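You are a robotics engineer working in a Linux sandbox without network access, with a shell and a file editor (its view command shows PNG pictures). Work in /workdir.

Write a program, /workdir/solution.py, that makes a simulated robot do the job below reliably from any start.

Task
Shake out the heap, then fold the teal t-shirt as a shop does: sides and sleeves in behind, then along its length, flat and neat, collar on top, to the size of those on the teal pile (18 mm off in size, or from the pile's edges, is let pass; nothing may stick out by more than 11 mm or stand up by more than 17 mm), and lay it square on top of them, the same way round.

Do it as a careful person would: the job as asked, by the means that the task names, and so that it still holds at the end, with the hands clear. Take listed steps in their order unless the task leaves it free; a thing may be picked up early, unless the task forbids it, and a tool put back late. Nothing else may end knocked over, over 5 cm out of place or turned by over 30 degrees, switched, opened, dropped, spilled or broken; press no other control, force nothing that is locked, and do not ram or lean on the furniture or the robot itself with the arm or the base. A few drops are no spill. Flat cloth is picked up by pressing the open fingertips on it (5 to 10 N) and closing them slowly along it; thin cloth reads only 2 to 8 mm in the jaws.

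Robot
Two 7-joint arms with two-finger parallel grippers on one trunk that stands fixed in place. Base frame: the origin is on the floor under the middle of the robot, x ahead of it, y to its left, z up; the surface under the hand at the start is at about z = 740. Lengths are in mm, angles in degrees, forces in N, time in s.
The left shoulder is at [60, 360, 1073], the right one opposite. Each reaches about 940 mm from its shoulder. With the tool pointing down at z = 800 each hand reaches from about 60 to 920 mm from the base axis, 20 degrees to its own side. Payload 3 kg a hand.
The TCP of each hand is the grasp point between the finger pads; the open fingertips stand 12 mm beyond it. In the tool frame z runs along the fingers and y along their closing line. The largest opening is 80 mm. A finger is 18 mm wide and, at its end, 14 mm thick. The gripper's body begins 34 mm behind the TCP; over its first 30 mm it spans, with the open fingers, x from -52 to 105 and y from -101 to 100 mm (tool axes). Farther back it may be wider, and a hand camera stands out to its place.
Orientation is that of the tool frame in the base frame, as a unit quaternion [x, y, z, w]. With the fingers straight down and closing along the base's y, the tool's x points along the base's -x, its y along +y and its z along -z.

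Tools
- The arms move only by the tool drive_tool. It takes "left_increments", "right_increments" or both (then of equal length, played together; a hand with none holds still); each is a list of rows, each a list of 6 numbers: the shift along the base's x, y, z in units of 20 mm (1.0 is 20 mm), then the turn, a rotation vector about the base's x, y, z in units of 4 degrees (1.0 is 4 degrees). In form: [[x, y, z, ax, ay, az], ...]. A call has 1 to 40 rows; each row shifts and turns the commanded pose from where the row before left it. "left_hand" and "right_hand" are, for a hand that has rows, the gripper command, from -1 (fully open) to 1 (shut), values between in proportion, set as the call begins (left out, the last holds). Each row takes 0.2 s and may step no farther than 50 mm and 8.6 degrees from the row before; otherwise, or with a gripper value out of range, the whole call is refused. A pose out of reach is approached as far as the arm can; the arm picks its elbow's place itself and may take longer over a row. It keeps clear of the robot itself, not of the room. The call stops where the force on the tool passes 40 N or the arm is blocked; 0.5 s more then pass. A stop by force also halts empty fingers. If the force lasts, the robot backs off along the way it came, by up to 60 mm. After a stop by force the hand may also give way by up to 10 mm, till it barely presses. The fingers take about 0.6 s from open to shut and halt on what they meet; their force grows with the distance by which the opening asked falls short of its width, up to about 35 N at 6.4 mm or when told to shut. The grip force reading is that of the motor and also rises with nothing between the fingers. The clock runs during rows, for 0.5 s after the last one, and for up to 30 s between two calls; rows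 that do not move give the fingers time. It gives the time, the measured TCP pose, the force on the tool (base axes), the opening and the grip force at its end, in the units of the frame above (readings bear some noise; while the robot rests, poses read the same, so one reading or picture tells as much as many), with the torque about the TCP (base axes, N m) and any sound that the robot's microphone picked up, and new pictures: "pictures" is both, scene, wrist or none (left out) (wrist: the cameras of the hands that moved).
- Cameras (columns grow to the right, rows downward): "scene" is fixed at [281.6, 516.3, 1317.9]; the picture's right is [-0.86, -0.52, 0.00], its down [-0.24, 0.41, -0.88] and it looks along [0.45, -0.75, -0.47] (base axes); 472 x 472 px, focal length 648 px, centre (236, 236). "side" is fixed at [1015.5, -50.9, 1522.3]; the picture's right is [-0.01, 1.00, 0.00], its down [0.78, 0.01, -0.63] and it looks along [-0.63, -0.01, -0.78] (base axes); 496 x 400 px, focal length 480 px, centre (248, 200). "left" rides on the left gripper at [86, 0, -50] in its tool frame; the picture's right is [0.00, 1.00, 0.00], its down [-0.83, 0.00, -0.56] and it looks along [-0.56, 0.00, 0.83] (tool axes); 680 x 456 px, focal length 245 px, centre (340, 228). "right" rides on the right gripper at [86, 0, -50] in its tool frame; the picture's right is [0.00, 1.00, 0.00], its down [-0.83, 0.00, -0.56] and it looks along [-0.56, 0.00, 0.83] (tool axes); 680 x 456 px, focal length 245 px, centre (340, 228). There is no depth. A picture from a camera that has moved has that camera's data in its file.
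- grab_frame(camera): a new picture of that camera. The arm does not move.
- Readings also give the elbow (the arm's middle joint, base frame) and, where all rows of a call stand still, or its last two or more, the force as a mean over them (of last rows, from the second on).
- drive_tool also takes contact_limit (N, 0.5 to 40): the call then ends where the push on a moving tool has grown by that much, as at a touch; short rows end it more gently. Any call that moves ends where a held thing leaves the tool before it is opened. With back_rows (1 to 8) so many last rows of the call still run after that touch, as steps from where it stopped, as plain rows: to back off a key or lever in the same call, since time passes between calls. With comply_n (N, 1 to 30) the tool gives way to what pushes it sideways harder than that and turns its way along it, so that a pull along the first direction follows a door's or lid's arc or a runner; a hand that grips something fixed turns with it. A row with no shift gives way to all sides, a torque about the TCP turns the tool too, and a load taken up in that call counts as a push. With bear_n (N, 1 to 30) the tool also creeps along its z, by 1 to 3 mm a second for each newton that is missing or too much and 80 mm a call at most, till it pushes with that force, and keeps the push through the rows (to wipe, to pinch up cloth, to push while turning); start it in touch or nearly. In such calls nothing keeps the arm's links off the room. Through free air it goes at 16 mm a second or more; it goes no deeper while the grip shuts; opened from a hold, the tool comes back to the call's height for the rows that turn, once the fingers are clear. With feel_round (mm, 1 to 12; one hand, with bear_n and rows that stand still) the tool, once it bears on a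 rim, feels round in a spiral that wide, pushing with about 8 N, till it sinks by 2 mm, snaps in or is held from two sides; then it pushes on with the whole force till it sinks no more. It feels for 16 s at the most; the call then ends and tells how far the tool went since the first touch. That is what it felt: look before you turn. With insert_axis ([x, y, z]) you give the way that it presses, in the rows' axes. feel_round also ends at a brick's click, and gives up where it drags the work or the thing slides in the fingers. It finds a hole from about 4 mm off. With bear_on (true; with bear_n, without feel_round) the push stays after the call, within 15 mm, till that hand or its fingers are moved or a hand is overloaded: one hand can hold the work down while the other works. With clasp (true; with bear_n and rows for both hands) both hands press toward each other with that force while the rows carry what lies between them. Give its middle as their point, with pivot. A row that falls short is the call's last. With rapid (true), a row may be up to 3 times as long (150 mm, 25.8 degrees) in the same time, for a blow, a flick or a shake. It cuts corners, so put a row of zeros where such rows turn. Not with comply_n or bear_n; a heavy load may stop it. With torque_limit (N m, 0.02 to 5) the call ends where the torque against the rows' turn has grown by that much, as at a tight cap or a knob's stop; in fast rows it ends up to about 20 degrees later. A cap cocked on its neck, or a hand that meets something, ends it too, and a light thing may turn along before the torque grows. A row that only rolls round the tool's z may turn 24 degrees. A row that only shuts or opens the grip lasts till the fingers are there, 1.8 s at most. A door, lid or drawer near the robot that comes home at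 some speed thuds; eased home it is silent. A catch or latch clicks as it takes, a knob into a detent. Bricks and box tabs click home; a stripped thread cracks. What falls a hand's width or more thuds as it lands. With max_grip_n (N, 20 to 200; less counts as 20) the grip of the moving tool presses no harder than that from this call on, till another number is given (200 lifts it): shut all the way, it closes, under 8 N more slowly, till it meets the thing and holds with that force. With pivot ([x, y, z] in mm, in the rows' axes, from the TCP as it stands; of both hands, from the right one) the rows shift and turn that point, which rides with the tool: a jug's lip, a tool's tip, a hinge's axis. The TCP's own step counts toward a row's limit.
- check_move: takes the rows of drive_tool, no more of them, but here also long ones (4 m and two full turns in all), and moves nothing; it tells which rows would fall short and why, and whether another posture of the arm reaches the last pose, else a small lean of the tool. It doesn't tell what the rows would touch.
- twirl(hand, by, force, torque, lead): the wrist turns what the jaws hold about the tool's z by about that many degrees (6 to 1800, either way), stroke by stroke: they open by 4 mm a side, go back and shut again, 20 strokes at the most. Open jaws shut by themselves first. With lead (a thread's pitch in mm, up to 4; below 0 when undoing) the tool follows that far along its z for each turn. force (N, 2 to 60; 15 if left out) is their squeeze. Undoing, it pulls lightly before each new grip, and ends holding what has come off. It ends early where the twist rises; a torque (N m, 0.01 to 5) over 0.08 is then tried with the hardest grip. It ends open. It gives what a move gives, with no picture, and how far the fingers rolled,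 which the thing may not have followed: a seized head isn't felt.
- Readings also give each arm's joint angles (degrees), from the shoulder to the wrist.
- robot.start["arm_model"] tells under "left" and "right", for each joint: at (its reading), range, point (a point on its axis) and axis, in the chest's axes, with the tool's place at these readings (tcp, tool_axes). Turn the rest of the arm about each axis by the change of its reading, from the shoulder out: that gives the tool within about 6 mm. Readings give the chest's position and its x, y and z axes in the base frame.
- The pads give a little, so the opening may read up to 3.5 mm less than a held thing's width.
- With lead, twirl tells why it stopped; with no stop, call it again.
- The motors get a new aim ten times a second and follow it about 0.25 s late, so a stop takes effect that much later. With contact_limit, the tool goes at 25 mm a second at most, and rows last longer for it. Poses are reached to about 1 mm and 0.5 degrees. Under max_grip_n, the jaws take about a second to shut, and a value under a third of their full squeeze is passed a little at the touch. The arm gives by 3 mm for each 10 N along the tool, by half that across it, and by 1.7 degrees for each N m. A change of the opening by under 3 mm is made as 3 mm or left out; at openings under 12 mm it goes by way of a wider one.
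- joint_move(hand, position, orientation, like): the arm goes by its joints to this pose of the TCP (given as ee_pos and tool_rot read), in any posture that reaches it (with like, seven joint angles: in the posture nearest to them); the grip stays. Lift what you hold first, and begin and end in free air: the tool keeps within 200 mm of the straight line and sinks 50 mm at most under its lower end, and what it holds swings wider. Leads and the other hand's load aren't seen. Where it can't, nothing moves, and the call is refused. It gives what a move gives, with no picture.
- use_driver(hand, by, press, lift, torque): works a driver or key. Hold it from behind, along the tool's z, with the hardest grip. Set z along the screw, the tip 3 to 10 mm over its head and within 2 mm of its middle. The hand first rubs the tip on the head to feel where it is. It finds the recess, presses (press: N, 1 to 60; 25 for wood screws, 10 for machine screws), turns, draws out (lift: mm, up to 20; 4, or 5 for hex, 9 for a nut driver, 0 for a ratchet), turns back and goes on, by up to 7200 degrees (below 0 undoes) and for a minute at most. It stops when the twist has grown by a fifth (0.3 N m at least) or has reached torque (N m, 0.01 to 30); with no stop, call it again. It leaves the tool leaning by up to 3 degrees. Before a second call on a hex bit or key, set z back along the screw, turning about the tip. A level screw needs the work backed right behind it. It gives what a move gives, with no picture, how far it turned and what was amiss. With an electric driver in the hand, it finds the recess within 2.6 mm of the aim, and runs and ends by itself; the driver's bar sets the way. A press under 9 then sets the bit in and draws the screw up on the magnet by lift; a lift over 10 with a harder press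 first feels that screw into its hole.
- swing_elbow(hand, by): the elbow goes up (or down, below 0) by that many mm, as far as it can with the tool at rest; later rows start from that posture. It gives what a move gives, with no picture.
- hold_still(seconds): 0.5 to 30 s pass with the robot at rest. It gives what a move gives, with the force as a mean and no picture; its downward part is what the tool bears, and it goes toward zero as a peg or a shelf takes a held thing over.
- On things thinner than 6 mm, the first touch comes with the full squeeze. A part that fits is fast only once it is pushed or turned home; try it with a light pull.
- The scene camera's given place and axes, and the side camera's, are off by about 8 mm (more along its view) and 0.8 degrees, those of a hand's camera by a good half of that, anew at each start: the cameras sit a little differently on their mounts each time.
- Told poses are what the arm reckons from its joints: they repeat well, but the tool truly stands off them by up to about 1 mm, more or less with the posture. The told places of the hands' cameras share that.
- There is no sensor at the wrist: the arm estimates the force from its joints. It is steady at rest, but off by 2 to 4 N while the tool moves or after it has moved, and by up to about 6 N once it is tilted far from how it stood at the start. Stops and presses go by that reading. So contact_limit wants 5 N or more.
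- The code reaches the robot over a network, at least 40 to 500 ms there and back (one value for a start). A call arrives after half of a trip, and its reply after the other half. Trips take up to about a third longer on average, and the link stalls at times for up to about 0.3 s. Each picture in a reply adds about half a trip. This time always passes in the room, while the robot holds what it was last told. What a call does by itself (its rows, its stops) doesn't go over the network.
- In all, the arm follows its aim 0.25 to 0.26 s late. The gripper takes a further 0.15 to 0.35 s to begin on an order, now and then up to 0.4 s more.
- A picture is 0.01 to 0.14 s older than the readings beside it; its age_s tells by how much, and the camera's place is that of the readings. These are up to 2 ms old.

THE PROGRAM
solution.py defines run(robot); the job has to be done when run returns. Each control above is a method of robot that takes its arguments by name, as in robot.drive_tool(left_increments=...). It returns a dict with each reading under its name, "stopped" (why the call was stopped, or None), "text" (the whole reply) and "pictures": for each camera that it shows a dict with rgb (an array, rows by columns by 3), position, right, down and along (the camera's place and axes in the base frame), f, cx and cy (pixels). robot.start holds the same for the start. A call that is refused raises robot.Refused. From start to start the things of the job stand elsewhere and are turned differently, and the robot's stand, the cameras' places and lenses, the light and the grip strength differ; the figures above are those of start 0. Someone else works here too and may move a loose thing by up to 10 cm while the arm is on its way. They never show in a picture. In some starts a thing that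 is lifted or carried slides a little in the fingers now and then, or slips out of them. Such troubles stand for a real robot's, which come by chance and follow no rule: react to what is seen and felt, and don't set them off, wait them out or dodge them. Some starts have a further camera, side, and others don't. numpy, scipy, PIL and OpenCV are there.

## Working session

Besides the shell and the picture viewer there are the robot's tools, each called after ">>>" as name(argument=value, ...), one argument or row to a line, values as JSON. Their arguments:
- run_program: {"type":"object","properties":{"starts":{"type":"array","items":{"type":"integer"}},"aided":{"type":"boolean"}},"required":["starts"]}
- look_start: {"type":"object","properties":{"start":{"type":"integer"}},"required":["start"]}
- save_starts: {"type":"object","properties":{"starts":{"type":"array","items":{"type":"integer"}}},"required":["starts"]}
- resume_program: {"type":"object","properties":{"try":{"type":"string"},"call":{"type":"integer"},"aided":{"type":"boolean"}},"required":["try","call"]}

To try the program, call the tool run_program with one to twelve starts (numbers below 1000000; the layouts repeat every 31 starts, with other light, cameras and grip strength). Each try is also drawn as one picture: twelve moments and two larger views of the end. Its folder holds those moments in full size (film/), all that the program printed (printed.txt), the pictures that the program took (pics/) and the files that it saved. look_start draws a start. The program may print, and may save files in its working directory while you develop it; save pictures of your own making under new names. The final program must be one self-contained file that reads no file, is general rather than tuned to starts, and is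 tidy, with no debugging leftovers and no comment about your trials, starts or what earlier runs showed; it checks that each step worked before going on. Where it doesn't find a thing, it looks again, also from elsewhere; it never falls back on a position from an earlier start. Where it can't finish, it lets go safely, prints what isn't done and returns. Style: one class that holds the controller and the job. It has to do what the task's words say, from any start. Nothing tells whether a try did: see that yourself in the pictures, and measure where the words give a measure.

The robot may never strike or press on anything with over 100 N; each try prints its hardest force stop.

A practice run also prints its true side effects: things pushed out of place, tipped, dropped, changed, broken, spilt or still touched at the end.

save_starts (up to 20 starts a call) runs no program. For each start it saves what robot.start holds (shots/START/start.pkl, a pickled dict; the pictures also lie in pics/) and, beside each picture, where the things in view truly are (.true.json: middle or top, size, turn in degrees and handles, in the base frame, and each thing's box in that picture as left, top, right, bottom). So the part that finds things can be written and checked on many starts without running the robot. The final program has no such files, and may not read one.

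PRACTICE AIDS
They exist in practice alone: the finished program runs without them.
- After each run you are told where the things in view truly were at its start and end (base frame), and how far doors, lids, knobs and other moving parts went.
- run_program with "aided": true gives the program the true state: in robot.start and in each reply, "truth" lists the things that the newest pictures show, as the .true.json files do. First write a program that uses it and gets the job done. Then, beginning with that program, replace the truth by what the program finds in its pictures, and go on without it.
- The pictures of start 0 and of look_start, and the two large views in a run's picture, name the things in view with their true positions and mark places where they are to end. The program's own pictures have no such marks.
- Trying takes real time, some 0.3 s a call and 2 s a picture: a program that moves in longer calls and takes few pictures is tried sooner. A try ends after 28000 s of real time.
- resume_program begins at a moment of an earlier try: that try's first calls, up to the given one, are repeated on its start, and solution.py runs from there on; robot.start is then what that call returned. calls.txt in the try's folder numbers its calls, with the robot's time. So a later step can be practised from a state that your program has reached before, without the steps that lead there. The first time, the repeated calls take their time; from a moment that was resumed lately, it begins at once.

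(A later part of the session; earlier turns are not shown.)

```bash
cd /workdir && cat dev/log.py dev/exp.py
```

```text
import os, time, builtins, pickle
_log = open('log.txt', 'a')
def log(*a): builtins.print(*a, file=_log, flush=True)
def ints(v): return [int(round(a)) for a in np.ravel(v)]
START = int(os.getcwd().split('start')[-1].split('_')[0])
class Spy:
    def __init__(s, robot):
        s.r = robot; s.start = robot.start; s.Refused = robot.Refused; s.n = 0; s.t = robot.start['time_s']; s.truth = robot.start.get('truth'); s.pics = []
    def __getattr__(s, name):
        def f(**kw):
            t = time.time(); L = getattr(s.r, name)(**kw); s.n += 1
            hs = [h for h in HANDS if h + '_increments' in kw and name == 'drive_tool']
            import inspect
            tag = '/'.join([f.function for f in inspect.stack(0)[1:9] if f.function not in ('drive', 'glide', 'run', '<module>', 'carry', 'travel', 'w', '_run_code', 'follow')][:2])
            if hs:
                log(f"#{s.n} {tag} r{len(kw[hs[0]+'_increments'])} t={L['time_s']} ({L['time_s']-s.t:.1f}/{time.time()-t:.0f})", *[f"{h[0]}:{ints(L[h+'_ee_pos'])} F{ints(L[h+'_contact_force'])} w{L[h+'_width']}" for h in hs])
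            else: log(f"#{s.n} {tag} {name}", L['text'][:160] if name == 'check_move' else '')
            s.t = L.get('time_s', s.t)
            for l in L['text'].split('\n'):
                if not any(l.startswith(a) for a in ('time_s', 'left_', 'right_', 'chest', 'left joints', 'right joints', 'stops so far')) and hs: log('     !', l[:260])
            if L.get('truth'):
                s.truth = L['truth']
                for t in s.truth:
                    if t['name'] == 'teal t-shirt' and kw.get('pictures', 'none') != 'none' and 'survey' not in tag: log('      C', *[ints(p) for p in t['corners']], [int(np.linalg.norm(np.subtract(t['corners'][i][:2], t['corners'][i+1][:2]))) for i in (0, 1)]); log('      T', *[ints(p) for p in t['own_corners']], 'n', ints(t['neck']), t['lies_open'], t['top_z'], {k: v for k, v in t.items() if k not in ('name', 'corners', 'own_corners', 'neck', 'lies_open', 'top_z', 'centre', 'box')} or '')
            return L
        return f
    def shirt(s): return [t for t in s.truth if t['name'] == 'teal t-shirt'][0]
def snap(a, name, polys=(), pts=()):
    v = a.view
    pickle.dump((v.cam, v.z, v.origin + 520, list(polys), list(pts)), open(f'snap_{name}.pkl', 'wb'))
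RUN = int(os.path.basename(os.getcwd()).split('_')[0]) if os.path.basename(os.getcwd())[0].isdigit() else int(os.environ.get('RUN', 0))
def save(a, name):
    pickle.dump({k: v for k, v in a.__dict__.items() if k not in ('robot', 'view', 'read')}, open(f'state_{name}.pkl', 'wb')); log('STATE', name, a.robot.n)
def restore(robot, path, yaws=None):
    a = Dev.__new__(Dev); a.__dict__.update(pickle.load(open('/workdir/runs/' + path, 'rb')))
    a.robot = Spy(robot); a.read = robot.start
    a.aim = {h: a.measured(h, yaws[h] if yaws else a.aim[h][3]) for h in HANDS}
    return a
def tell(a, note='', cam='left'):
    r = a.robot.r.grab_frame(camera=cam); a.robot.n += 1
    for t in r.get('truth', []):
        if t['name'] == 'teal t-shirt':
            c = np.array(t['corners']); o = np.array(t['own_corners'])
            d = unit(a.aim['left'][:2] - a.aim['right'][:2]); mid = (a.aim['left'][:2] + a.aim['right'][:2]) / 2
            log('   @', note, 'across', ints(np.sort((c[:, :2] - mid) @ d)), 'hem', ints((o[:2, :2] - mid) @ d), 'cuffs', ints((o[2:, :2] - mid) @ d), ints(o[:, 2]), 'w', a.read['left_width'], a.read['right_width'])
def widths(a, frame):
    p = local(frame, a.outline); lo = p[:, 0].min(); out = []
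    for u in range(15, 235, 25):
        v = p[abs(p[:, 0] - lo - u) < 3, 1]
        out.append(f'{v.min():.0f}/{v.max():.0f}' if len(v) else '-')
    log('   widths', *out, 'length', int(p[:, 0].max() - lo), 'max', int(np.ptp(p[:, 1])))
def scan(a, name, centre, z=0, hand='left', height=260):
    cams = []
    for d in ((-50, 0), (0, 55), (50, 0), (0, -55)):
        a.glide({hand: a.overhead(hand, np.asarray(centre[:2]) + d, height + z)}, rapid=True, speed=100, rest=2, pictures="wrist")
        cams.append(a.camera(hand))
    pickle.dump((cams, np.asarray(centre[:2]), 740 + z), open(f'scan_{name}.pkl', 'wb'))

_print = print
def print(*a): log('PRINT', *a); _print(*a)
class Dev(ShirtFolder):
    k = 0; SCAN = False
    def shot(a, name, polys=(), pts=()):
        a.k += 1; snap(a, f'{a.k:02d}{name}', polys, pts)
    def plan(a):
        super().plan(); log('pile', a.pile, a.pile_size, 'edge', ints(a.edge), 'work', ints(a.work), 'strip', ints(a.strip))
    def see_pile(a, *x):
        r = super().see_pile(*x)
        log('PILE', r, r and (a.pile.round(1), ints(a.pile_size)), 'drawn', int(a.drawn), [(ints(x['centre'][:2]), x['yaw']) for x in a.robot.truth or [] if x['name'].startswith('folded')])
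        return r
    def pinch(a, poses, opening, *x):
        import inspect
        if inspect.stack(0)[1].function == 'take_corner' and poses['left'] is not None: a.shot('corner', [], [poses['left'][:2]])
        super().pinch(poses, opening, *x)
        if inspect.stack(0)[1].function == 'take_middle': log('   joints', *[(ints(a.read[h + '_joint angles']), ints(a.read[h + '_elbow'])) for h in HANDS], getattr(a, 'room', 0), getattr(a, 'aside', 0))
    def see_shirt(a, model, *x, **k):
        import inspect
        q = super().see_shirt(model, *x, **k); name = {'shake_out': 'diag', 'spread': 'flat', 'fold_near_side': 'one', 'take_middle': 'two'}.get(inspect.stack(0)[1].function, 'x')
        log('fit', name, round(q, 2), ints(a.frame), a.face_up); a.shot(name, [place(a.frame, model[0])], [a.aim['right'][:2]]); save(a, f'{a.k:02d}{name}')
        return q
    def pat(a):
        save(a, 'laid')
        if a.SCAN: scan(a, 'laid', a.pile, 41, 'right')
        super().pat()
        if a.SCAN: scan(a, 'pat', a.pile, 41, 'right')
    def check_stack(a):
        try: super().check_stack()
        finally:
            if a.outline is not None:
                widths(a, a.pile); p = local(a.pile, a.outline); log('STACK', ints(p.min(0)), ints(p.max(0)), 'print', [ints(local(a.pile, m)) for _, m in a.view.prints(4000)])
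            t = a.robot.truth
            if t:
                sh = [x for x in t if x['name'] == 'teal t-shirt']; pl = [x for x in t if x['name'].startswith('folded')]
                if sh: log('   TRUE corners', *[ints(local(a.pile, c[:2])) for c in sh[0]['corners']], 'hem', *[ints(local(a.pile, c[:2])) for c in sh[0]['own_corners'][:2]], 'neck', ints(local(a.pile, sh[0]['neck'][:2])), 'top', sh[0]['top_z'] - 781, 'pile', [(ints(x['centre'][:2]), x['yaw']) for x in pl])
            a.shot('stack', [place(a.pile, box(244, 215))]); save(a, f'{a.k:02d}stack')
def run(robot):
    a = Dev(Spy(robot)); a.SCAN = True; a.TRIES = 4
    a.PITCH = {0: 0, 1: 20, 2: 10}[START % 3]
    log('PITCH', a.PITCH)
    a.run()
```

>>> run_program(
  starts=[0,2,9,18,10,35,13,14,6,19,5,11],
  aided=true,
)

```text
start 0: the program ran to its end; ended at 212 s after 88 calls; force stops 0; side effects: class shirt is still touched; picture: runs/034_start0/film.png
truly, at the start (base frame, mm): teal t-shirt middle [666.0, 7.0, 770.0], its own corners (two of the hem, then the upper outer ends) [[593.0, 38.0, 742.0], [651.0, -20.0, 745.0], [642.0, -76.0, 741.0], [625.0, 103.0, 741.0]], the middle of its top edge [761.0, -32.0, 749.0], 18% lying open; folded teal t-shirt middle [652.0, -269.0, 771.0], turned -82.0 degrees; folded teal t-shirt middle [664.0, -259.0, 750.0], turned -85.0 degrees
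truly, at the end (base frame, mm): teal t-shirt middle [817.0, 150.0, 1039.0], its own corners (two of the hem, then the upper outer ends) [[810.0, -94.0, 1101.0], [828.0, 5.0, 953.0], [840.0, 384.0, 1011.0], [847.0, 93.0, 838.0]], the middle of its top edge [816.0, 334.0, 972.0], 18% lying open; folded teal t-shirt middle [652.0, -269.0, 771.0], turned -82.0 degrees; folded teal t-shirt middle [664.0, -259.0, 750.0], turned -85.0 degrees
Setback: the hands did not hold a sleeve and the hem.
Setback: the hands did not hold a sleeve and the hem.
Setback: the hands did not hold a sleeve and the hem.
Setback: an arm was stopped on its way.
Not done: the shirt does not lie folded on the pile.

start 2: the program ran to its end; ended at 188 s after 82 calls; force stops 0; side effects: none; picture: runs/034_start2/film.png
truly, at the start (base frame, mm): teal t-shirt middle [666.0, 5.0, 770.0], its own corners (two of the hem, then the upper outer ends) [[601.0, 53.0, 742.0], [645.0, -17.0, 745.0], [622.0, -70.0, 741.0], [648.0, 109.0, 741.0]], the middle of its top edge [748.0, -54.0, 749.0], 18% lying open; folded teal t-shirt middle [648.0, -283.0, 771.0], turned -81.0 degrees; folded teal t-shirt middle [660.0, -271.0, 750.0], turned -83.0 degrees
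truly, at the end (base frame, mm): teal t-shirt middle [635.0, -286.0, 793.0], its own corners (two of the hem, then the upper outer ends) [[755.0, -217.0, 789.0], [769.0, -334.0, 796.0], [675.0, -260.0, 799.0], [672.0, -264.0, 786.0]], the middle of its top edge [752.0, -267.0, 795.0], 27% lying open; folded teal t-shirt middle [648.0, -283.0, 771.0], turned -81.0 degrees; folded teal t-shirt middle [660.0, -271.0, 750.0], turned -83.0 degrees

start 9: the program ran to its end; ended at 204 s after 84 calls; force stops 1, the hardest at 40 N; side effects: none; picture: runs/034_start9/film.png
truly, at the start (base frame, mm): teal t-shirt middle [670.0, 53.0, 770.0], its own corners (two of the hem, then the upper outer ends) [[591.0, 41.0, 742.0], [671.0, 22.0, 745.0], [693.0, -30.0, 741.0], [584.0, 113.0, 741.0]], the middle of its top edge [771.0, 70.0, 749.0], 18% lying open; folded teal t-shirt middle [633.0, -215.0, 771.0], turned -91.0 degrees; folded teal t-shirt middle [642.0, -212.0, 750.0], turned -93.0 degrees
truly, at the end (base frame, mm): teal t-shirt middle [617.0, -216.0, 794.0], its own corners (two of the hem, then the upper outer ends) [[761.0, -170.0, 785.0], [721.0, -281.0, 795.0], [646.0, -163.0, 795.0], [647.0, -241.0, 786.0]], the middle of its top edge [733.0, -229.0, 800.0], 26% lying open; folded teal t-shirt middle [633.0, -215.0, 771.0], turned -91.0 degrees; folded teal t-shirt middle [642.0, -212.0, 750.0], turned -93.0 degrees

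start 18: the program ran to its end; ended at 209 s after 82 calls; force stops 0; side effects: none; picture: runs/034_start18/film.png
truly, at the start (base frame, mm): teal t-shirt middle [594.0, 110.0, 770.0], its own corners (two of the hem, then the upper outer ends) [[517.0, 134.0, 742.0], [582.0, 82.0, 745.0], [579.0, 25.0, 741.0], [543.0, 202.0, 741.0]], the middle of its top edge [692.0, 81.0, 749.0], 18% lying open; folded teal t-shirt middle [572.0, -134.0, 771.0], turned -91.0 degrees; folded teal t-shirt middle [581.0, -131.0, 750.0], turned -93.0 degrees
truly, at the end (base frame, mm): teal t-shirt middle [555.0, -135.0, 794.0], its own corners (two of the hem, then the upper outer ends) [[680.0, -88.0, 785.0], [665.0, -207.0, 788.0], [602.0, -91.0, 804.0], [577.0, -154.0, 793.0]], the middle of its top edge [669.0, -135.0, 787.0], 26% lying open; folded teal t-shirt middle [572.0, -134.0, 771.0], turned -91.0 degrees; folded teal t-shirt middle [581.0, -131.0, 750.0], turned -93.0 degrees

start 10: the program ran to its end; ended at 210 s after 83 calls; force stops 1, the hardest at 40 N; side effects: none; picture: runs/034_start10/film.png
truly, at the start (base frame, mm): teal t-shirt middle [539.0, 95.0, 770.0], its own corners (two of the hem, then the upper outer ends) [[472.0, 140.0, 742.0], [518.0, 72.0, 745.0], [499.0, 18.0, 741.0], [516.0, 198.0, 741.0]], the middle of its top edge [624.0, 39.0, 749.0], 18% lying open; folded teal t-shirt middle [525.0, -174.0, 771.0], turned -87.0 degrees; folded teal t-shirt middle [535.0, -168.0, 750.0], turned -90.0 degrees
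truly, at the end (base frame, mm): teal t-shirt middle [517.0, -170.0, 795.0], its own corners (two of the hem, then the upper outer ends) [[618.0, -81.0, 783.0], [621.0, -241.0, 787.0], [560.0, -139.0, 803.0], [532.0, -181.0, 796.0]], the middle of its top edge [634.0, -163.0, 793.0], 26% lying open; folded teal t-shirt middle [525.0, -174.0, 771.0], turned -87.0 degrees; folded teal t-shirt middle [535.0, -168.0, 750.0], turned -90.0 degrees

start 35: the program ran to its end; ended at 317 s after 130 calls; force stops 2, the hardest at 40 N; side effects: class shirt is still touched; picture: runs/034_start35/film.png
truly, at the start (base frame, mm): teal t-shirt middle [600.0, 162.0, 770.0], its own corners (two of the hem, then the upper outer ends) [[521.0, 149.0, 742.0], [601.0, 131.0, 745.0], [623.0, 79.0, 741.0], [513.0, 221.0, 741.0]], the middle of its top edge [700.0, 179.0, 749.0], 18% lying open; folded teal t-shirt middle [524.0, -158.0, 771.0], turned -89.0 degrees; folded teal t-shirt middle [532.0, -153.0, 750.0], turned -91.0 degrees
truly, at the end (base frame, mm): teal t-shirt middle [547.0, 281.0, 749.0], its own corners (two of the hem, then the upper outer ends) [[448.0, -4.0, 751.0], [693.0, 132.0, 742.0], [625.0, 488.0, 741.0], [704.0, 262.0, 742.0]], the middle of its top edge [539.0, 464.0, 759.0], 50% lying open; folded teal t-shirt middle [532.0, -153.0, 750.0], turned -91.0 degrees; folded teal t-shirt middle [524.0, -158.0, 771.0], turned -89.0 degrees
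Setback: an arm was stopped on its way.
Setback: the shirt did not fall open.
Setback: the hands did not hold a sleeve and the hem.
Setback: the hands did not hold a sleeve and the hem.
Not done: the shirt does not lie folded on the pile.

start 13: the program ran to its end; ended at 268 s after 107 calls; force stops 5, the hardest at 40 N; side effects: class pile was pushed out of place; picture: runs/034_start13/film.png
truly, at the start (base frame, mm): teal t-shirt middle [684.0, -28.0, 770.0], its own corners (two of the hem, then the upper outer ends) [[621.0, 22.0, 742.0], [662.0, -50.0, 745.0], [638.0, -102.0, 741.0], [669.0, 75.0, 741.0]], the middle of its top edge [764.0, -91.0, 749.0], 18% lying open; folded teal t-shirt middle [773.0, -313.0, 771.0], turned -98.0 degrees
truly, at the end (base frame, mm): teal t-shirt middle [715.0, -315.0, 793.0], its own corners (two of the hem, then the upper outer ends) [[834.0, -303.0, 786.0], [840.0, -393.0, 784.0], [749.0, -284.0, 800.0], [766.0, -337.0, 787.0]], the middle of its top edge [826.0, -326.0, 798.0], 27% lying open; folded teal t-shirt middle [718.0, -310.0, 771.0], turned -92.0 degrees; folded teal t-shirt middle [712.0, -309.0, 750.0], turned -94.0 degrees

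start 14: the program ran to its end; ended at 242 s after 112 calls; force stops 5, the hardest at 40 N; side effects: class pile was pushed out of place; picture: runs/034_start14/film.png
truly, at the start (base frame, mm): teal t-shirt middle [678.0, -37.0, 770.0], its own corners (two of the hem, then the upper outer ends) [[605.0, -5.0, 742.0], [663.0, -64.0, 745.0], [653.0, -120.0, 741.0], [638.0, 60.0, 741.0]], the middle of its top edge [772.0, -77.0, 749.0], 18% lying open; folded teal t-shirt middle [720.0, -341.0, 771.0], turned -89.0 degrees; folded teal t-shirt middle [728.0, -337.0, 750.0], turned -92.0 degrees
truly, at the end (base frame, mm): teal t-shirt middle [654.0, -326.0, 794.0], its own corners (two of the hem, then the upper outer ends) [[785.0, -272.0, 788.0], [772.0, -345.0, 797.0], [690.0, -279.0, 798.0], [694.0, -349.0, 789.0]], the middle of its top edge [768.0, -313.0, 808.0], 26% lying open; folded teal t-shirt middle [660.0, -331.0, 771.0], turned -84.0 degrees; folded teal t-shirt middle [661.0, -326.0, 750.0], turned -87.0 degrees

start 6: the program ran to its end; ended at 231 s after 95 calls; force stops 2, the hardest at 40 N; side effects: class shirt is still touched; picture: runs/034_start6/film.png
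truly, at the start (base frame, mm): teal t-shirt middle [644.0, -69.0, 770.0], its own corners (two of the hem, then the upper outer ends) [[572.0, -35.0, 742.0], [628.0, -95.0, 745.0], [617.0, -151.0, 741.0], [606.0, 29.0, 741.0]], the middle of its top edge [737.0, -112.0, 749.0], 18% lying open; folded teal t-shirt middle [586.0, -384.0, 771.0], turned -98.0 degrees; folded teal t-shirt middle [596.0, -388.0, 750.0], turned -101.0 degrees
truly, at the end (base frame, mm): teal t-shirt middle [511.0, 77.0, 749.0], its own corners (two of the hem, then the upper outer ends) [[679.0, 214.0, 742.0], [434.0, 356.0, 760.0], [676.0, 98.0, 744.0], [548.0, -156.0, 746.0]], the middle of its top edge [480.0, -110.0, 759.0], 48% lying open; folded teal t-shirt middle [596.0, -388.0, 750.0], turned -101.0 degrees; folded teal t-shirt middle [586.0, -384.0, 771.0], turned -98.0 degrees
Setback: the hands did not hold a sleeve and the hem.
Setback: the hands did not hold a sleeve and the hem.
Setback: an arm was stopped on its way.
Setback: the hands did not hold a sleeve and the hem.
Not done: the shirt does not lie folded on the pile.

start 19: the program ran to its end; ended at 213 s after 84 calls; force stops 1, the hardest at 40 N; side effects: none; picture: runs/034_start19/film.png
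truly, at the start (base frame, mm): teal t-shirt middle [673.0, -84.0, 770.0], its own corners (two of the hem, then the upper outer ends) [[597.0, -58.0, 742.0], [660.0, -112.0, 745.0], [655.0, -168.0, 741.0], [624.0, 9.0, 741.0]], the middle of its top edge [770.0, -115.0, 749.0], 18% lying open; folded teal t-shirt middle [592.0, -371.0, 771.0], turned -81.0 degrees; folded teal t-shirt middle [604.0, -359.0, 750.0], turned -84.0 degrees
truly, at the end (base frame, mm): teal t-shirt middle [582.0, -373.0, 794.0], its own corners (two of the hem, then the upper outer ends) [[703.0, -327.0, 781.0], [719.0, -433.0, 795.0], [611.0, -328.0, 796.0], [633.0, -393.0, 786.0]], the middle of its top edge [697.0, -362.0, 797.0], 27% lying open; folded teal t-shirt middle [593.0, -371.0, 771.0], turned -81.0 degrees; folded teal t-shirt middle [604.0, -359.0, 750.0], turned -84.0 degrees

start 5: the program ran to its end; ended at 205 s after 89 calls; force stops 1, the hardest at 40 N; side effects: none; picture: runs/034_start5/film.png
truly, at the start (base frame, mm): teal t-shirt middle [675.0, -41.0, 770.0], its own corners (two of the hem, then the upper outer ends) [[597.0, -21.0, 742.0], [665.0, -69.0, 745.0], [665.0, -126.0, 741.0], [619.0, 48.0, 741.0]], the middle of its top edge [775.0, -64.0, 749.0], 18% lying open; folded teal t-shirt middle [656.0, -280.0, 771.0], turned -100.0 degrees; folded teal t-shirt middle [665.0, -284.0, 750.0], turned -102.0 degrees
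truly, at the end (base frame, mm): teal t-shirt middle [626.0, -275.0, 795.0], its own corners (two of the hem, then the upper outer ends) [[761.0, -260.0, 796.0], [752.0, -354.0, 793.0], [666.0, -234.0, 800.0], [647.0, -321.0, 800.0]], the middle of its top edge [730.0, -307.0, 803.0], 26% lying open; folded teal t-shirt middle [644.0, -279.0, 771.0], turned -99.0 degrees; folded teal t-shirt middle [655.0, -284.0, 750.0], turned -102.0 degrees

start 11: the program ran to its end; ended at 231 s after 84 calls; force stops 0; side effects: none; picture: runs/034_start11/film.png
truly, at the start (base frame, mm): teal t-shirt middle [660.0, 63.0, 770.0], its own corners (two of the hem, then the upper outer ends) [[579.0, 69.0, 742.0], [654.0, 33.0, 745.0], [664.0, -23.0, 741.0], [588.0, 141.0, 741.0]], the middle of its top edge [761.0, 58.0, 749.0], 18% lying open; folded teal t-shirt middle [680.0, -226.0, 771.0], turned -80.0 degrees; folded teal t-shirt middle [692.0, -214.0, 750.0], turned -83.0 degrees
truly, at the end (base frame, mm): teal t-shirt middle [667.0, -228.0, 794.0], its own corners (two of the hem, then the upper outer ends) [[787.0, -183.0, 797.0], [804.0, -268.0, 793.0], [704.0, -206.0, 801.0], [701.0, -228.0, 800.0]], the middle of its top edge [784.0, -216.0, 798.0], 27% lying open; folded teal t-shirt middle [680.0, -226.0, 771.0], turned -80.0 degrees; folded teal t-shirt middle [691.0, -214.0, 750.0], turned -83.0 degrees
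```

```bash
cd /workdir && for s in 0 35 6; do echo "=== $s"; grep -v '^#\|^      [CT]\|STATE' runs/034_start$s/log.txt | cut -c1-250; done
```

```text
=== 0
PITCH 0
PILE True (array([ 651. , -271.1,    6.2]), [221, 199]) drawn 0 [([652, -269], -82.0), ([664, -259], -85.0)]
pile [ 650.96825449 -271.07217285    6.22213426] [221.09716908 198.94325022] edge [450, 0, 0] work [675, 373, -90] strip [562, 356, -90]
fit diag 0.62 [526, 19, 27] False
PRINT Setback: the hands did not hold a sleeve and the hem.
pile [ 650.96825449 -271.07217285    6.22213426] [221.09716908 198.94325022] edge [450, 0, 0] work [675, 373, -90] strip [562, 356, -90]
     ! right hand out of reach, approached as far as the arm can: row 2 (row 2: joint 1 at its end (1 is at the shoulder); short by 79.0 mm and 4.0 degrees)
     ! right hand out of reach, approached as far as the arm can: row 1 (row 1: joint 1 at its end (1 is at the shoulder); short by 82.0 mm and 4.0 degrees)
fit diag 0.78 [487, 333, 285] True
PRINT Setback: the hands did not hold a sleeve and the hem.
pile [ 650.96825449 -271.07217285    6.22213426] [221.09716908 198.94325022] edge [450, 0, 0] work [675, 373, -90] strip [562, 356, -90]
     ! right hand out of reach, approached as far as the arm can: row 2 (row 2: joint 1 at its end (1 is at the shoulder); short by 5.0 mm and 2.0 degrees)
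     ! right hand out of reach, approached as far as the arm can: row 1 (row 1: joint 1 at its end (1 is at the shoulder); short by 37.0 mm and 16.0 degrees)
fit diag 0.89 [632, 360, 256] True
PRINT Setback: the hands did not hold a sleeve and the hem.
pile [ 650.96825449 -271.07217285    6.22213426] [221.09716908 198.94325022] edge [450, 0, 0] work [675, 373, -90] strip [562, 356, -90]
     ! right hand out of reach, approached as far as the arm can: row 4 (row 4: joint 1 at its end (1 is at the shoulder); short by 18.0 mm and 1.0 degrees)
PRINT Setback: an arm was stopped on its way.
PRINT Not done: the shirt does not lie folded on the pile.
=== 35
PITCH 10
PILE True (array([ 522.7, -156.8,   -0.6]), [225, 198]) drawn 0 [([524, -158], -89.0), ([532, -153], -91.0)]
pile [ 522.68990519 -156.81422243   -0.55023637] [225.43998268 197.59631494] edge [347, -3, 0] work [637, 474, -90] strip [475, 459, -90]
     ! stopped in row 1 (right hand): the force on the tool passed its limit at 40 N (the readings are from after the stop); the commanded pose is now the measured one
fit diag 1.0 [727, 422, 217] True
fit flat 0.6 [617, 475, 273] True
fit one 0.97 [479, 457, 269] True
PILE True (array([ 5.214e+02, -1.571e+02, -2.000e-01]), [222, 199]) drawn 0 [([524, -158], -89.0), ([532, -153], -91.0)]
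fit two 0.94 [476, 454, 270] True
   joints ([-6, 21, 15, 155, -53, 6, 61], [251, 357, 1338]) ([86, -80, -70, 136, -69, 97, -85], [115, -672, 1153]) 0 0
   joints ([-86, 68, 58, 156, -131, 26, 80], [151, 664, 1150]) ([56, 66, -9, 62, 10, 52, -134], [252, -102, 1128]) 225 78
     ! left hand out of reach, approached as far as the arm can: row 7 (row 7: joint 6, 7 at its end (1 is at the shoulder); short by 31.0 mm and 2.0 degrees)
     ! left hand out of reach, approached as far as the arm can: row 7 (row 7: joint 6, 7 at its end (1 is at the shoulder); short by 4.0 mm and 2.0 degrees)
     ! left hand out of reach, approached as far as the arm can: row 4 (row 4: joint 6, 7 at its end (1 is at the shoulder); short by 6.0 mm and 3.0 degrees)
     ! left hand out of reach, approached as far as the arm can: row 1 (row 1: joint 1, 6 at its end (1 is at the shoulder); short by 4.0 mm and 2.0 degrees)
PRINT Setback: an arm was stopped on its way.
     ! left hand out of reach, approached as far as the arm can: row 1 (row 1: joint 1, 6 at its end (1 is at the shoulder); short by 42.0 mm and 7.0 degrees)
     ! left hand out of reach, approached as far as the arm can: row 1 (row 1: joint 1, 6, 7 at its end (1 is at the shoulder); short by 38.0 mm and 0.0 degrees)
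pile [ 5.21372341e+02 -1.57118697e+02 -1.76002448e-01] [222.32534278 199.12507983] edge [347, -3, 0] work [637, 475, -90] strip [475, 459, -90]
PRINT Setback: the shirt did not fall open.
pile [ 5.21372341e+02 -1.57118697e+02 -1.76002448e-01] [222.32534278 199.12507983] edge [347, -3, 0] work [637, 475, -90] strip [475, 459, -90]
     ! stopped in row 1 (left hand): the force on the tool passed its limit at 40 N (the readings are from after the stop); the commanded pose is now the measured one
fit diag 0.71 [463, -62, 30] False
PRINT Setback: the hands did not hold a sleeve and the hem.
pile [ 5.21372341e+02 -1.57118697e+02 -1.76002448e-01] [222.32534278 199.12507983] edge [347, -3, 0] work [637, 475, -90] strip [475, 459, -90]
fit diag 0.78 [514, 217, 35] False
PRINT Setback: the hands did not hold a sleeve and the hem.
PRINT Not done: the shirt does not lie folded on the pile.
=== 6
PITCH 0
PILE True (array([ 584.2, -383.7,   -9.9]), [222, 204]) drawn 0 [([586, -384], -98.0), ([596, -388], -101.0)]
pile [ 584.15099207 -383.68261104   -9.91103928] [222.05222509 203.54319369] edge [398, -3, 0] work [678, 342, -90] strip [515, 344, -90]
fit diag 0.62 [474, -11, 27] True
PRINT Setback: the hands did not hold a sleeve and the hem.
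pile [ 584.15099207 -383.68261104   -9.91103928] [222.05222509 203.54319369] edge [398, -3, 0] work [678, 342, -90] strip [515, 344, -90]
     ! right hand out of reach, approached as far as the arm can: row 2 (row 2: joint 1 at its end (1 is at the shoulder); short by 19.0 mm and 7.0 degrees)
     ! right hand out of reach, approached as far as the arm can: row 1 (row 1: joint 1 at its end (1 is at the shoulder); short by 36.0 mm and 14.0 degrees)
fit diag 0.7 [422, 27, 14] False
PRINT Setback: the hands did not hold a sleeve and the hem.
pile [ 584.15099207 -383.68261104   -9.91103928] [222.05222509 203.54319369] edge [398, -3, 0] work [678, 342, -90] strip [515, 344, -90]
     ! stopped in row 1 (left hand): the force on the tool passed its limit at 40 N (the readings are from after the stop); the commanded pose is now the measured one
     ! right hand out of reach, approached as far as the arm can: row 5 (row 5: joint 1 at its end (1 is at the shoulder); short by 31.0 mm and 1.0 degrees)
PRINT Setback: an arm was stopped on its way.
     ! right hand out of reach, approached as far as the arm can: row 1 (row 1: joint 1 at its end (1 is at the shoulder); short by 22.0 mm and 1.0 degrees)
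pile [ 584.15099207 -383.68261104   -9.91103928] [222.05222509 203.54319369] edge [398, -3, 0] work [678, 342, -90] strip [515, 344, -90]
     ! stopped in row 1 (left hand): the force on the tool passed its limit at 40 N (the readings are from after the stop); the commanded pose is now the measured one
     ! right hand out of reach, approached as far as the arm can: row 6 (row 6: joint 1, 2 at its end (1 is at the shoulder); short by 31.0 mm and 0.0 degrees)
     ! right hand out of reach, approached as far as the arm can: row 1 (row 1: joint 1, 2 at its end (1 is at the shoulder); short by 19.0 mm and 0.0 degrees)
fit diag 0.73 [407, 319, 272] False
PRINT Setback: the hands did not hold a sleeve and the hem.
PRINT Not done: the shirt does not lie folded on the pile.
```

```bash
cd /workdir && for s in 2 9 18 10 13 14 19 5 11; do echo "=== $s"; grep -v '^#\|^      [CT]\|STATE' runs/034_start$s/log.txt | cut -c1-250; done
```

```text
=== 2
PITCH 10
PILE True (array([ 647.4, -284.5,    7.7]), [223, 200]) drawn 0 [([648, -283], -81.0), ([660, -271], -83.0)]
pile [ 647.39040374 -284.53952904    7.6755542 ] [222.58655057 200.2245525 ] edge [450, 0, 0] work [675, 363, -90] strip [562, 348, -90]
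fit diag 1.0 [776, 271, 213] True
fit flat 0.73 [664, 354, 271] True
fit one 0.98 [566, 351, 271] True
PILE True (array([ 647.6, -284.3,    7.7]), [223, 199]) drawn 0 [([648, -283], -81.0), ([660, -271], -83.0)]
fit two 0.92 [570, 348, 269] True
   joints ([7, 30, 18, 136, -30, 17, 50], [282, 308, 1307]) ([86, -81, -70, 136, -69, 97, -85], [115, -672, 1150]) 0 0
   joints ([-16, 41, 26, 147, -38, -33, 30], [323, 400, 1262]) ([48, 65, -13, 64, 15, 53, -147], [290, -136, 1133]) 225 78
   widths -95/101 -97/100 -98/101 -100/102 -101/103 -103/103 -107/104 -107/105 -105/104 length 245 max 212
STACK [-125, -107] [120, 106] print [[-49, 3]]
   TRUE corners [-122, 88] [-114, -96] [90, -106] [105, 103] hem [115, 52] [114, -65] neck [106, 3] top 32.0 pile [([648, -283], -81.0), ([660, -271], -83.0)]
=== 9
PITCH 0
PILE True (array([ 630.8, -215.6,   -2.2]), [221, 197]) drawn 0 [([633, -215], -91.0), ([642, -212], -93.0)]
pile [ 630.7813011  -215.63528024   -2.16565469] [221.18504443 196.66379697] edge [402, 0, 0] work [675, 420, -90] strip [514, 403, -90]
     ! stopped in row 1 (left hand): the force on the tool passed its limit at 40 N (the readings are from after the stop); the commanded pose is now the measured one
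fit diag 1.0 [723, 365, 216] True
fit flat 0.64 [662, 430, 269] True
fit one 0.98 [518, 407, 270] True
PILE True (array([ 630.9, -215.5,   -2.3]), [221, 198]) drawn 0 [([633, -215], -91.0), ([642, -212], -93.0)]
fit two 0.95 [518, 403, 269] True
   joints ([-2, 25, 19, 147, -43, 12, 57], [265, 339, 1326]) ([86, -80, -70, 136, -69, 97, -85], [115, -672, 1153]) 0 0
   joints ([23, 24, -4, 162, -15, -33, 32], [249, 283, 1328]) ([52, 64, -11, 66, 13, 51, -140], [267, -116, 1139]) 225 100
   widths -93/94 -95/96 -97/96 -97/97 -102/99 -106/102 -106/101 -104/99 -92/96 length 248 max 208
STACK [-126, -107] [122, 102] print [[-54, 0]]
   TRUE corners [-122, -90] [83, -101] [120, 90] [-116, 93] hem [128, 51] [93, -62] neck [103, -9] top 32.0 pile [([633, -215], -91.0), ([642, -212], -93.0)]
=== 18
PITCH 0
PILE True (array([ 571.4, -136. ,   -2.3]), [224, 199]) drawn 0 [([572, -134], -91.0), ([581, -131], -93.0)]
pile [ 571.37289001 -135.95677562   -2.29703109] [224.08911833 198.53755306] edge [347, -3, 0] work [637, 499, -90] strip [475, 484, -90]
fit diag 1.0 [734, 452, 218] True
fit flat 0.69 [614, 507, 272] True
fit one 1.0 [478, 483, 270] True
PILE True (array([ 570.3, -136.5,   -2.4]), [223, 200]) drawn 0 [([572, -134], -91.0), ([581, -131], -93.0)]
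fit two 0.95 [483, 481, 269] True
   joints ([-11, 21, 16, 156, -55, 7, 58], [248, 374, 1340]) ([86, -80, -70, 136, -69, 97, -86], [113, -672, 1153]) 0 0
   joints ([-12, 25, 3, 164, -52, -33, 35], [266, 398, 1324]) ([55, 74, -9, 47, 8, 58, -130], [256, -99, 1083]) 225 78
   widths -93/96 -98/96 -100/99 -100/101 -102/102 -106/103 -106/104 -105/105 -98/106 length 246 max 213
STACK [-128, -108] [118, 106] print [[-49, 2]]
   TRUE corners [-124, -92] [102, -84] [84, 112] [-117, 98] hem [108, 53] [98, -66] neck [99, 6] top 32.0 pile [([572, -134], -91.0), ([581, -131], -93.0)]
=== 10
PITCH 20
PILE True (array([ 524.2, -172.6,    0.8]), [227, 199]) drawn 0 [([525, -174], -87.0), ([535, -168], -90.0)]
pile [ 524.16704744 -172.6264361     0.82494734] [226.87358045 198.61273317] edge [300, 0, 0] work [584, 461, -90] strip [471, 444, -90]
     ! stopped in row 1 (left hand): the force on the tool passed its limit at 40 N (the readings are from after the stop); the commanded pose is now the measured one
fit diag 1.0 [729, 420, 218] True
fit flat 0.72 [565, 468, 272] True
fit one 0.98 [480, 448, 270] True
PILE True (array([ 522.9, -174.2,    1. ]), [224, 200]) drawn 0 [([525, -174], -87.0), ([535, -168], -90.0)]
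fit two 0.95 [478, 443, 270] True
   joints ([-7, 22, 18, 154, -53, 8, 63], [252, 357, 1337]) ([86, -81, -70, 136, -69, 97, -85], [114, -672, 1152]) 0 0
   joints ([-86, 72, 58, 156, -136, 28, 82], [153, 668, 1128]) ([55, 65, -10, 63, 11, 52, -136], [255, -105, 1132]) 225 78
   widths -91/95 -94/99 -98/102 -98/105 -100/107 -100/110 -101/112 -100/113 -94/111 length 241 max 215
STACK [-119, -102] [123, 113] print [[-46, 9]]
   TRUE corners [-114, 90] [-115, -88] [91, -99] [95, 111] hem [97, 92] [97, -69] neck [111, 9] top 31.0 pile [([525, -174], -87.0), ([535, -168], -90.0)]
=== 13
PITCH 20
PILE True (array([ 770.4, -314.8,   -9.4]), [222, 200]) drawn 0 [([773, -313], -98.0), ([782, -318], -100.0)]
pile [ 770.41896144 -314.75130222   -9.36904256] [222.27391924 200.4736634 ] edge [500, 0, 0] work [675, 348, -90] strip [614, 348, -90]
     ! stopped in row 1 (left hand): the force on the tool passed its limit at 40 N (the readings are from after the stop); the commanded pose is now the measured one
fit diag 1.0 [785, 261, 218] True
fit flat 0.51 [664, 328, 271] True
fit one 0.99 [617, 344, 270] True
PILE True (array([ 770.8, -314.7,   -9.4]), [223, 199]) drawn 0 [([773, -313], -98.0), ([782, -318], -100.0)]
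     ! stopped in row 6 (right hand): the force on the tool passed its limit at 40 N (the readings are from after the stop); the commanded pose is now the measured one
PILE True (array([ 753.5, -314.1,   -9.6]), [226, 199]) drawn 0 [([754, -313], -98.0), ([767, -317], -100.0)]
PILE True (array([ 597.1, -314.6,   -9.3]), [235, 201]) drawn 17 [([596, -312], -97.0), ([609, -316], -100.0)]
fit two 0.93 [620, 342, 270] True
   joints ([4, 35, 20, 126, -29, 23, 47], [302, 315, 1288]) ([86, -81, -70, 136, -69, 97, -85], [114, -672, 1152]) 0 0
   joints ([-30, 50, 38, 139, -39, -22, 24], [332, 457, 1226]) ([43, 74, -13, 47, 12, 57, -146], [310, -150, 1081]) 225 78
     ! right hand out of reach, approached as far as the arm can: row 3 (row 3: joint 6, 7 at its end (1 is at the shoulder); short by 8.0 mm and 0.0 degrees)
   widths -101/97 -103/98 -104/96 -107/100 -109/103 -110/107 -110/111 -110/114 -104/99 length 241 max 224
STACK [-124, -111] [118, 114] print [[-50, -1]]
   TRUE corners [-118, -99] [120, -71] [84, 118] [-113, 100] hem [107, 19] [120, -71] neck [101, -4] top 29.0 pile [([596, -312], -97.0), ([609, -316], -100.0)]
     ! stopped in row 11 (right hand): the force on the tool passed its limit at 40 N (the readings are from after the stop); the commanded pose is now the measured one
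PILE True (array([ 629.7, -315.7,   -8.7]), [229, 211]) drawn 173 [([633, -312], -97.0), ([633, -316], -99.0)]
     ! stopped in row 12 (right hand): the force on the tool passed its limit at 40 N (the readings are from after the stop); the commanded pose is now the measured one
PILE True (array([ 675.6, -317. ,   -5.6]), [229, 211]) drawn 141 [([677, -313], -94.0), ([673, -313], -97.0)]
     ! stopped in row 12 (right hand): the force on the tool passed its limit at 40 N (the readings are from after the stop); the commanded pose is now the measured one
PILE True (array([ 718.2, -314.7,   -3.5]), [230, 211]) drawn 95 [([718, -310], -92.0), ([712, -309], -94.0)]
=== 14
PITCH 10
PILE True (array([ 717.9, -342. ,   -1. ]), [221, 202]) drawn 0 [([720, -341], -89.0), ([728, -337], -92.0)]
pile [ 717.90375719 -341.95882404   -0.9863822 ] [221.02198158 201.68611616] edge [450, 0, 0] work [675, 348, -90] strip [562, 348, -90]
fit diag 1.0 [777, 287, 215] True
fit flat 0.61 [651, 354, 270] True
fit one 0.97 [565, 352, 271] True
PILE True (array([ 718.9, -342.1,   -1. ]), [222, 199]) drawn 0 [([720, -341], -89.0), ([728, -337], -92.0)]
     ! stopped in row 3 (right hand): the force on the tool passed its limit at 40 N (the readings are from after the stop); the commanded pose is now the measured one
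PILE True (array([ 713.3, -342. ,   -1.2]), [222, 198]) drawn 0 [([714, -341], -89.0), ([723, -337], -92.0)]
     ! stopped in row 6 (right hand): the force on the tool passed its limit at 40 N (the readings are from after the stop); the commanded pose is now the measured one
PILE True (array([ 692.6, -342.1,   -1.5]), [224, 199]) drawn 5 [([692, -341], -90.0), ([704, -337], -92.0)]
PILE True (array([ 597.6, -341.2,   -1.6]), [227, 198]) drawn 26 [([596, -340], -90.0), ([607, -336], -92.0)]
fit two 0.91 [566, 348, 270] True
   joints ([6, 30, 18, 135, -30, 18, 51], [283, 309, 1307]) ([86, -81, -70, 136, -69, 97, -85], [114, -672, 1151]) 0 0
   joints ([-20, 43, 31, 148, -34, -32, 24], [324, 413, 1257]) ([48, 65, -13, 64, 15, 52, -147], [288, -135, 1135]) 225 78
   widths -89/97 -90/100 -93/104 -95/108 -96/111 -95/112 -94/114 -91/112 -84/96 length 242 max 210
STACK [-124, -96] [119, 114] print [[-51, 10]]
   TRUE corners [-118, 92] [-116, -92] [95, -80] [84, 111] hem [123, 52] [105, -20] neck [103, 11] top 31.0 pile [([596, -340], -90.0), ([607, -336], -92.0)]
     ! stopped in row 11 (right hand): the force on the tool passed its limit at 40 N (the readings are from after the stop); the commanded pose is now the measured one
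PILE True (array([ 6.241e+02, -3.308e+02,  5.000e-01]), [230, 201]) drawn 121 [([627, -338], -88.0), ([628, -335], -91.0)]
     ! stopped in row 10 (right hand): the force on the tool passed its limit at 40 N (the readings are from after the stop); the commanded pose is now the measured one
PILE True (array([ 642.4, -327.5,    2.5]), [230, 202]) drawn 94 [([644, -335], -87.0), ([643, -331], -90.0)]
     ! stopped in row 10 (right hand): the force on the tool passed its limit at 40 N (the readings are from after the stop); the commanded pose is now the measured one
PILE True (array([ 658.7, -323.9,    5.1]), [231, 202]) drawn 76 [([660, -331], -84.0), ([661, -326], -87.0)]
=== 19
PITCH 20
PILE True (array([ 591.2, -370.6,    6.9]), [222, 203]) drawn 0 [([592, -371], -81.0), ([604, -359], -84.0)]
pile [ 591.17702993 -370.55755699    6.94588091] [222.40443794 202.71860506] edge [402, 0, 0] work [675, 348, -90] strip [514, 348, -90]
     ! stopped in row 1 (right hand): the force on the tool passed its limit at 40 N (the readings are from after the stop); the commanded pose is now the measured one
fit diag 1.0 [719, 303, 218] True
fit flat 0.49 [668, 349, 270] True
fit one 0.93 [523, 348, 268] True
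PILE True (array([ 592.3, -371. ,    7. ]), [221, 198]) drawn 0 [([592, -371], -81.0), ([604, -359], -84.0)]
fit two 0.97 [518, 341, 269] True
   joints ([6, 27, 20, 142, -38, 15, 60], [269, 308, 1319]) ([86, -81, -70, 136, -69, 97, -85], [115, -672, 1151]) 0 0
   joints ([47, 28, -19, 157, -23, -33, 50], [228, 222, 1317]) ([52, 55, -12, 83, 15, 43, -146], [264, -132, 1187]) 225 100
   widths -92/94 -96/96 -100/98 -103/100 -106/103 -108/104 -109/107 -110/107 -104/100 length 237 max 218
STACK [-123, -110] [115, 108] print [[-48, 4]]
   TRUE corners [-109, 92] [-117, -92] [87, -106] [88, 108] hem [115, 30] [118, -77] neck [105, -4] top 31.0 pile [([593, -371], -81.0), ([604, -359], -84.0)]
=== 5
PITCH 10
PILE True (array([ 653.7, -279.7,  -11. ]), [221, 198]) drawn 0 [([656, -280], -100.0), ([665, -284], -102.0)]
pile [ 653.66769802 -279.71872774  -11.01296547] [220.95775595 198.39884828] edge [450, 0, 0] work [675, 372, -90] strip [562, 355, -90]
     ! stopped in row 1 (left hand): the force on the tool passed its limit at 40 N (the readings are from after the stop); the commanded pose is now the measured one
fit diag 1.0 [775, 321, 217] True
fit flat 0.52 [647, 379, 273] True
fit one 0.97 [566, 358, 270] True
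PILE True (array([ 654.5, -280.1,  -11. ]), [221, 198]) drawn 0 [([656, -280], -100.0), ([665, -284], -102.0)]
PILE True (array([ 643.7, -279.2,  -10.7]), [222, 198]) drawn 0 [([644, -279], -99.0), ([655, -284], -102.0)]
fit two 0.96 [567, 355, 269] True
   joints ([6, 30, 18, 136, -29, 17, 49], [281, 311, 1308]) ([86, -80, -70, 136, -69, 97, -85], [115, -672, 1153]) 0 0
   joints ([-22, 43, 31, 149, -34, -33, 22], [323, 418, 1258]) ([48, 65, -12, 65, 14, 52, -146], [287, -134, 1136]) 225 78
   widths -87/98 -90/95 -93/93 -95/93 -98/93 -101/95 -101/96 -100/98 -89/91 length 246 max 199
STACK [-129, -101] [117, 98] print [[-59, -2]]
   TRUE corners [-124, -88] [118, -64] [106, 96] [-120, 99] hem [112, 41] [120, -54] neck [90, -11] top 33.0 pile [([644, -279], -99.0), ([655, -284], -102.0)]
=== 11
PITCH 10
PILE True (array([ 678.1, -227.3,    8.7]), [220, 197]) drawn 0 [([680, -226], -80.0), ([692, -214], -83.0)]
pile [ 678.07123012 -227.27457022    8.66749245] [219.60043459 196.68620805] edge [402, 0, 0] work [675, 419, -90] strip [514, 402, -90]
fit diag 1.0 [739, 354, 215] True
fit flat 0.62 [657, 424, 270] True
fit one 0.99 [517, 405, 270] True
PILE True (array([ 679.2, -226.6,    8.5]), [220, 197]) drawn 0 [([680, -226], -80.0), ([691, -214], -83.0)]
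fit two 0.95 [514, 402, 270] True
   joints ([-2, 25, 20, 147, -45, 12, 60], [266, 340, 1326]) ([86, -80, -70, 136, -69, 97, -85], [116, -672, 1153]) 0 0
   joints ([25, 24, -5, 162, -15, -33, 33], [248, 278, 1327]) ([53, 64, -12, 66, 14, 51, -141], [266, -115, 1140]) 225 100
     ! left hand out of reach, approached as far as the arm can: row 4 (row 4: the arm can't take that pose from this posture; short by 5.0 mm and 0.0 degrees)
   widths -97/96 -97/94 -98/96 -98/98 -100/101 -99/102 -100/102 -100/102 -93/92 length 242 max 203
STACK [-123, -100] [119, 103] print [[-47, -3]]
   TRUE corners [-108, 100] [-120, -96] [119, -70] [86, 100] hem [113, 27] [117, -59] neck [105, -5] top 34.0 pile [([680, -226], -80.0), ([691, -214], -83.0)]
```

```bash
cd /workdir && cat dev/snaps.py && python3 dev/snaps.py 34 all 4 420 330 0 6 && ls runs/034_start0 runs/034_start6
```

```text
import sys,pickle,os; sys.path.insert(0,'/workdir/dev')
from t_fit import *
run,names,cols,size=sys.argv[1],sys.argv[2].split(','),int(sys.argv[3]),int(sys.argv[4])
half=float(sys.argv[5]) if len(sys.argv)>5 else 320
only=sys.argv[6].split(',') if len(sys.argv)>6 else None
ims=[]
for d in sorted(glob.glob(f'/workdir/runs/{run}_*'),key=lambda d:int(d.split('start')[-1].split('_')[0])):
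    st=d.split('start')[-1]
    if only and st not in only: continue
    for n in (names if names!=['all'] else [f.split('snap_')[-1][:-4] for f in sorted(glob.glob(d+'/snap_*.pkl'))]):
        fs=sorted(glob.glob(f'{d}/snap_{n}.pkl'))
        if not fs: ims.append(np.zeros((size,size,3),'u1'));continue
        cam,z,c,polys,pts=pickle.load(open(fs[-1],'rb'))
        v=TopView(cam,z,c,half,2*half/size)
        ims.append(show(v,[(p,col) for p,col in zip(polys,[(255,0,0),(255,255,0),(255,0,255),(0,0,255)]*3)],[(p,(255,0,255)) for p in pts],f'{st} {fs[-1].split("snap_")[-1][:-4]}',size))
sheet(ims,cols)Traceback (most recent call last):
  File "/workdir/dev/snaps.py", line 16, in <module>
    sheet(ims,cols)
    ~~~~~^^^^^^^^^^
  File "/workdir/dev/t_fit.py", line 19, in sheet
    cv2.imwrite(out,np.vstack([np.hstack(ims[k:k+cols]) for k in range(0,len(ims),cols)])[:,:,::-1])
                    ~~~~~~~~~^^^^^^^^^^^^^^^^^^^^^^^^^^^^^^^^^^^^^^^^^^^^^^^^^^^^^^^^^^^^
    return _nx.concatenate(arrs, 0, dtype=dtype, casting=casting)
           ~~~~~~~~~~~~~~~^^^^^^^^^^^^^^^^^^^^^^^^^^^^^^^^^^^^^^^
ValueError: need at least one array to concatenate
```

View /tmp/m.png

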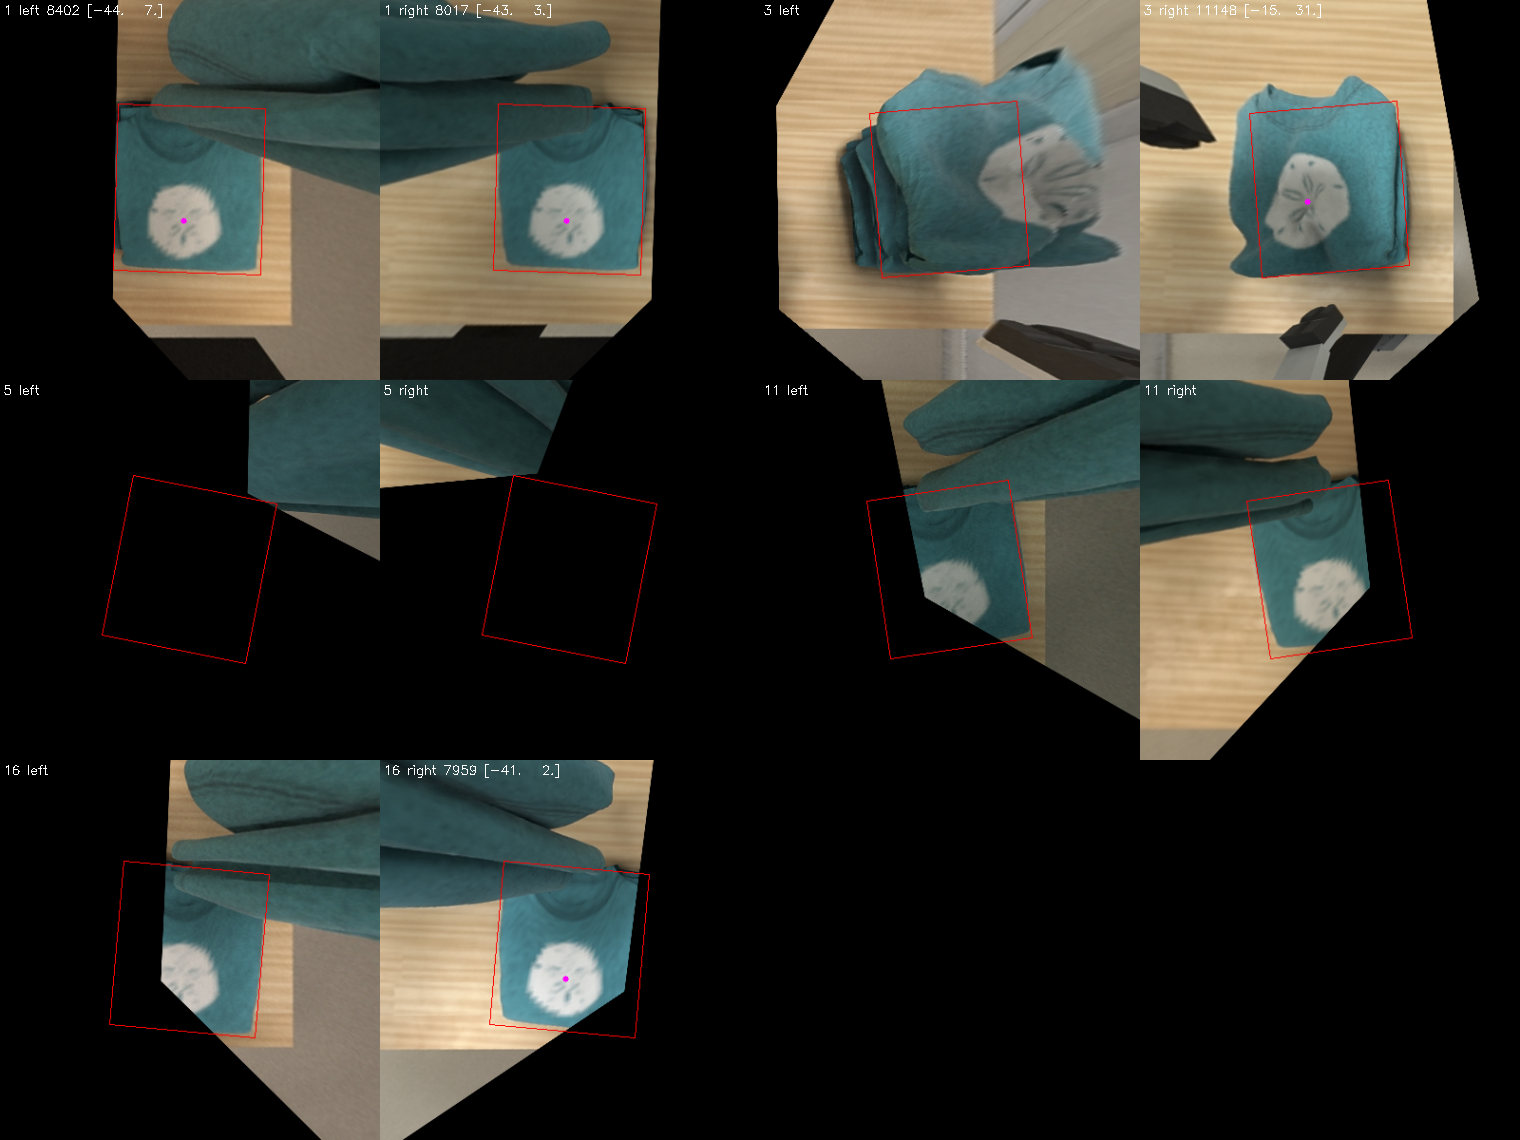

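```bash
cd /workdir && python3 dev/snaps.py 034 all 4 400 400 0,6 && ls runs/034_start0 runs/034_start6
```

```text
runs/034_start0:
calls.txt
film
film.png
log.txt
pics
printed.txt
snap_01corner.pkl
snap_02diag.pkl
snap_03corner.pkl
snap_04diag.pkl
snap_05corner.pkl
snap_06diag.pkl
snap_07corner.pkl
solution.py
state_02diag.pkl
state_04diag.pkl
state_06diag.pkl

runs/034_start6:
calls.txt
film
film.png
log.txt
pics
printed.txt
snap_01corner.pkl
snap_02diag.pkl
snap_03corner.pkl
snap_04diag.pkl
snap_05corner.pkl
snap_06corner.pkl
snap_07diag.pkl
solution.py
state_02diag.pkl
state_04diag.pkl
state_07diag.pkl
```

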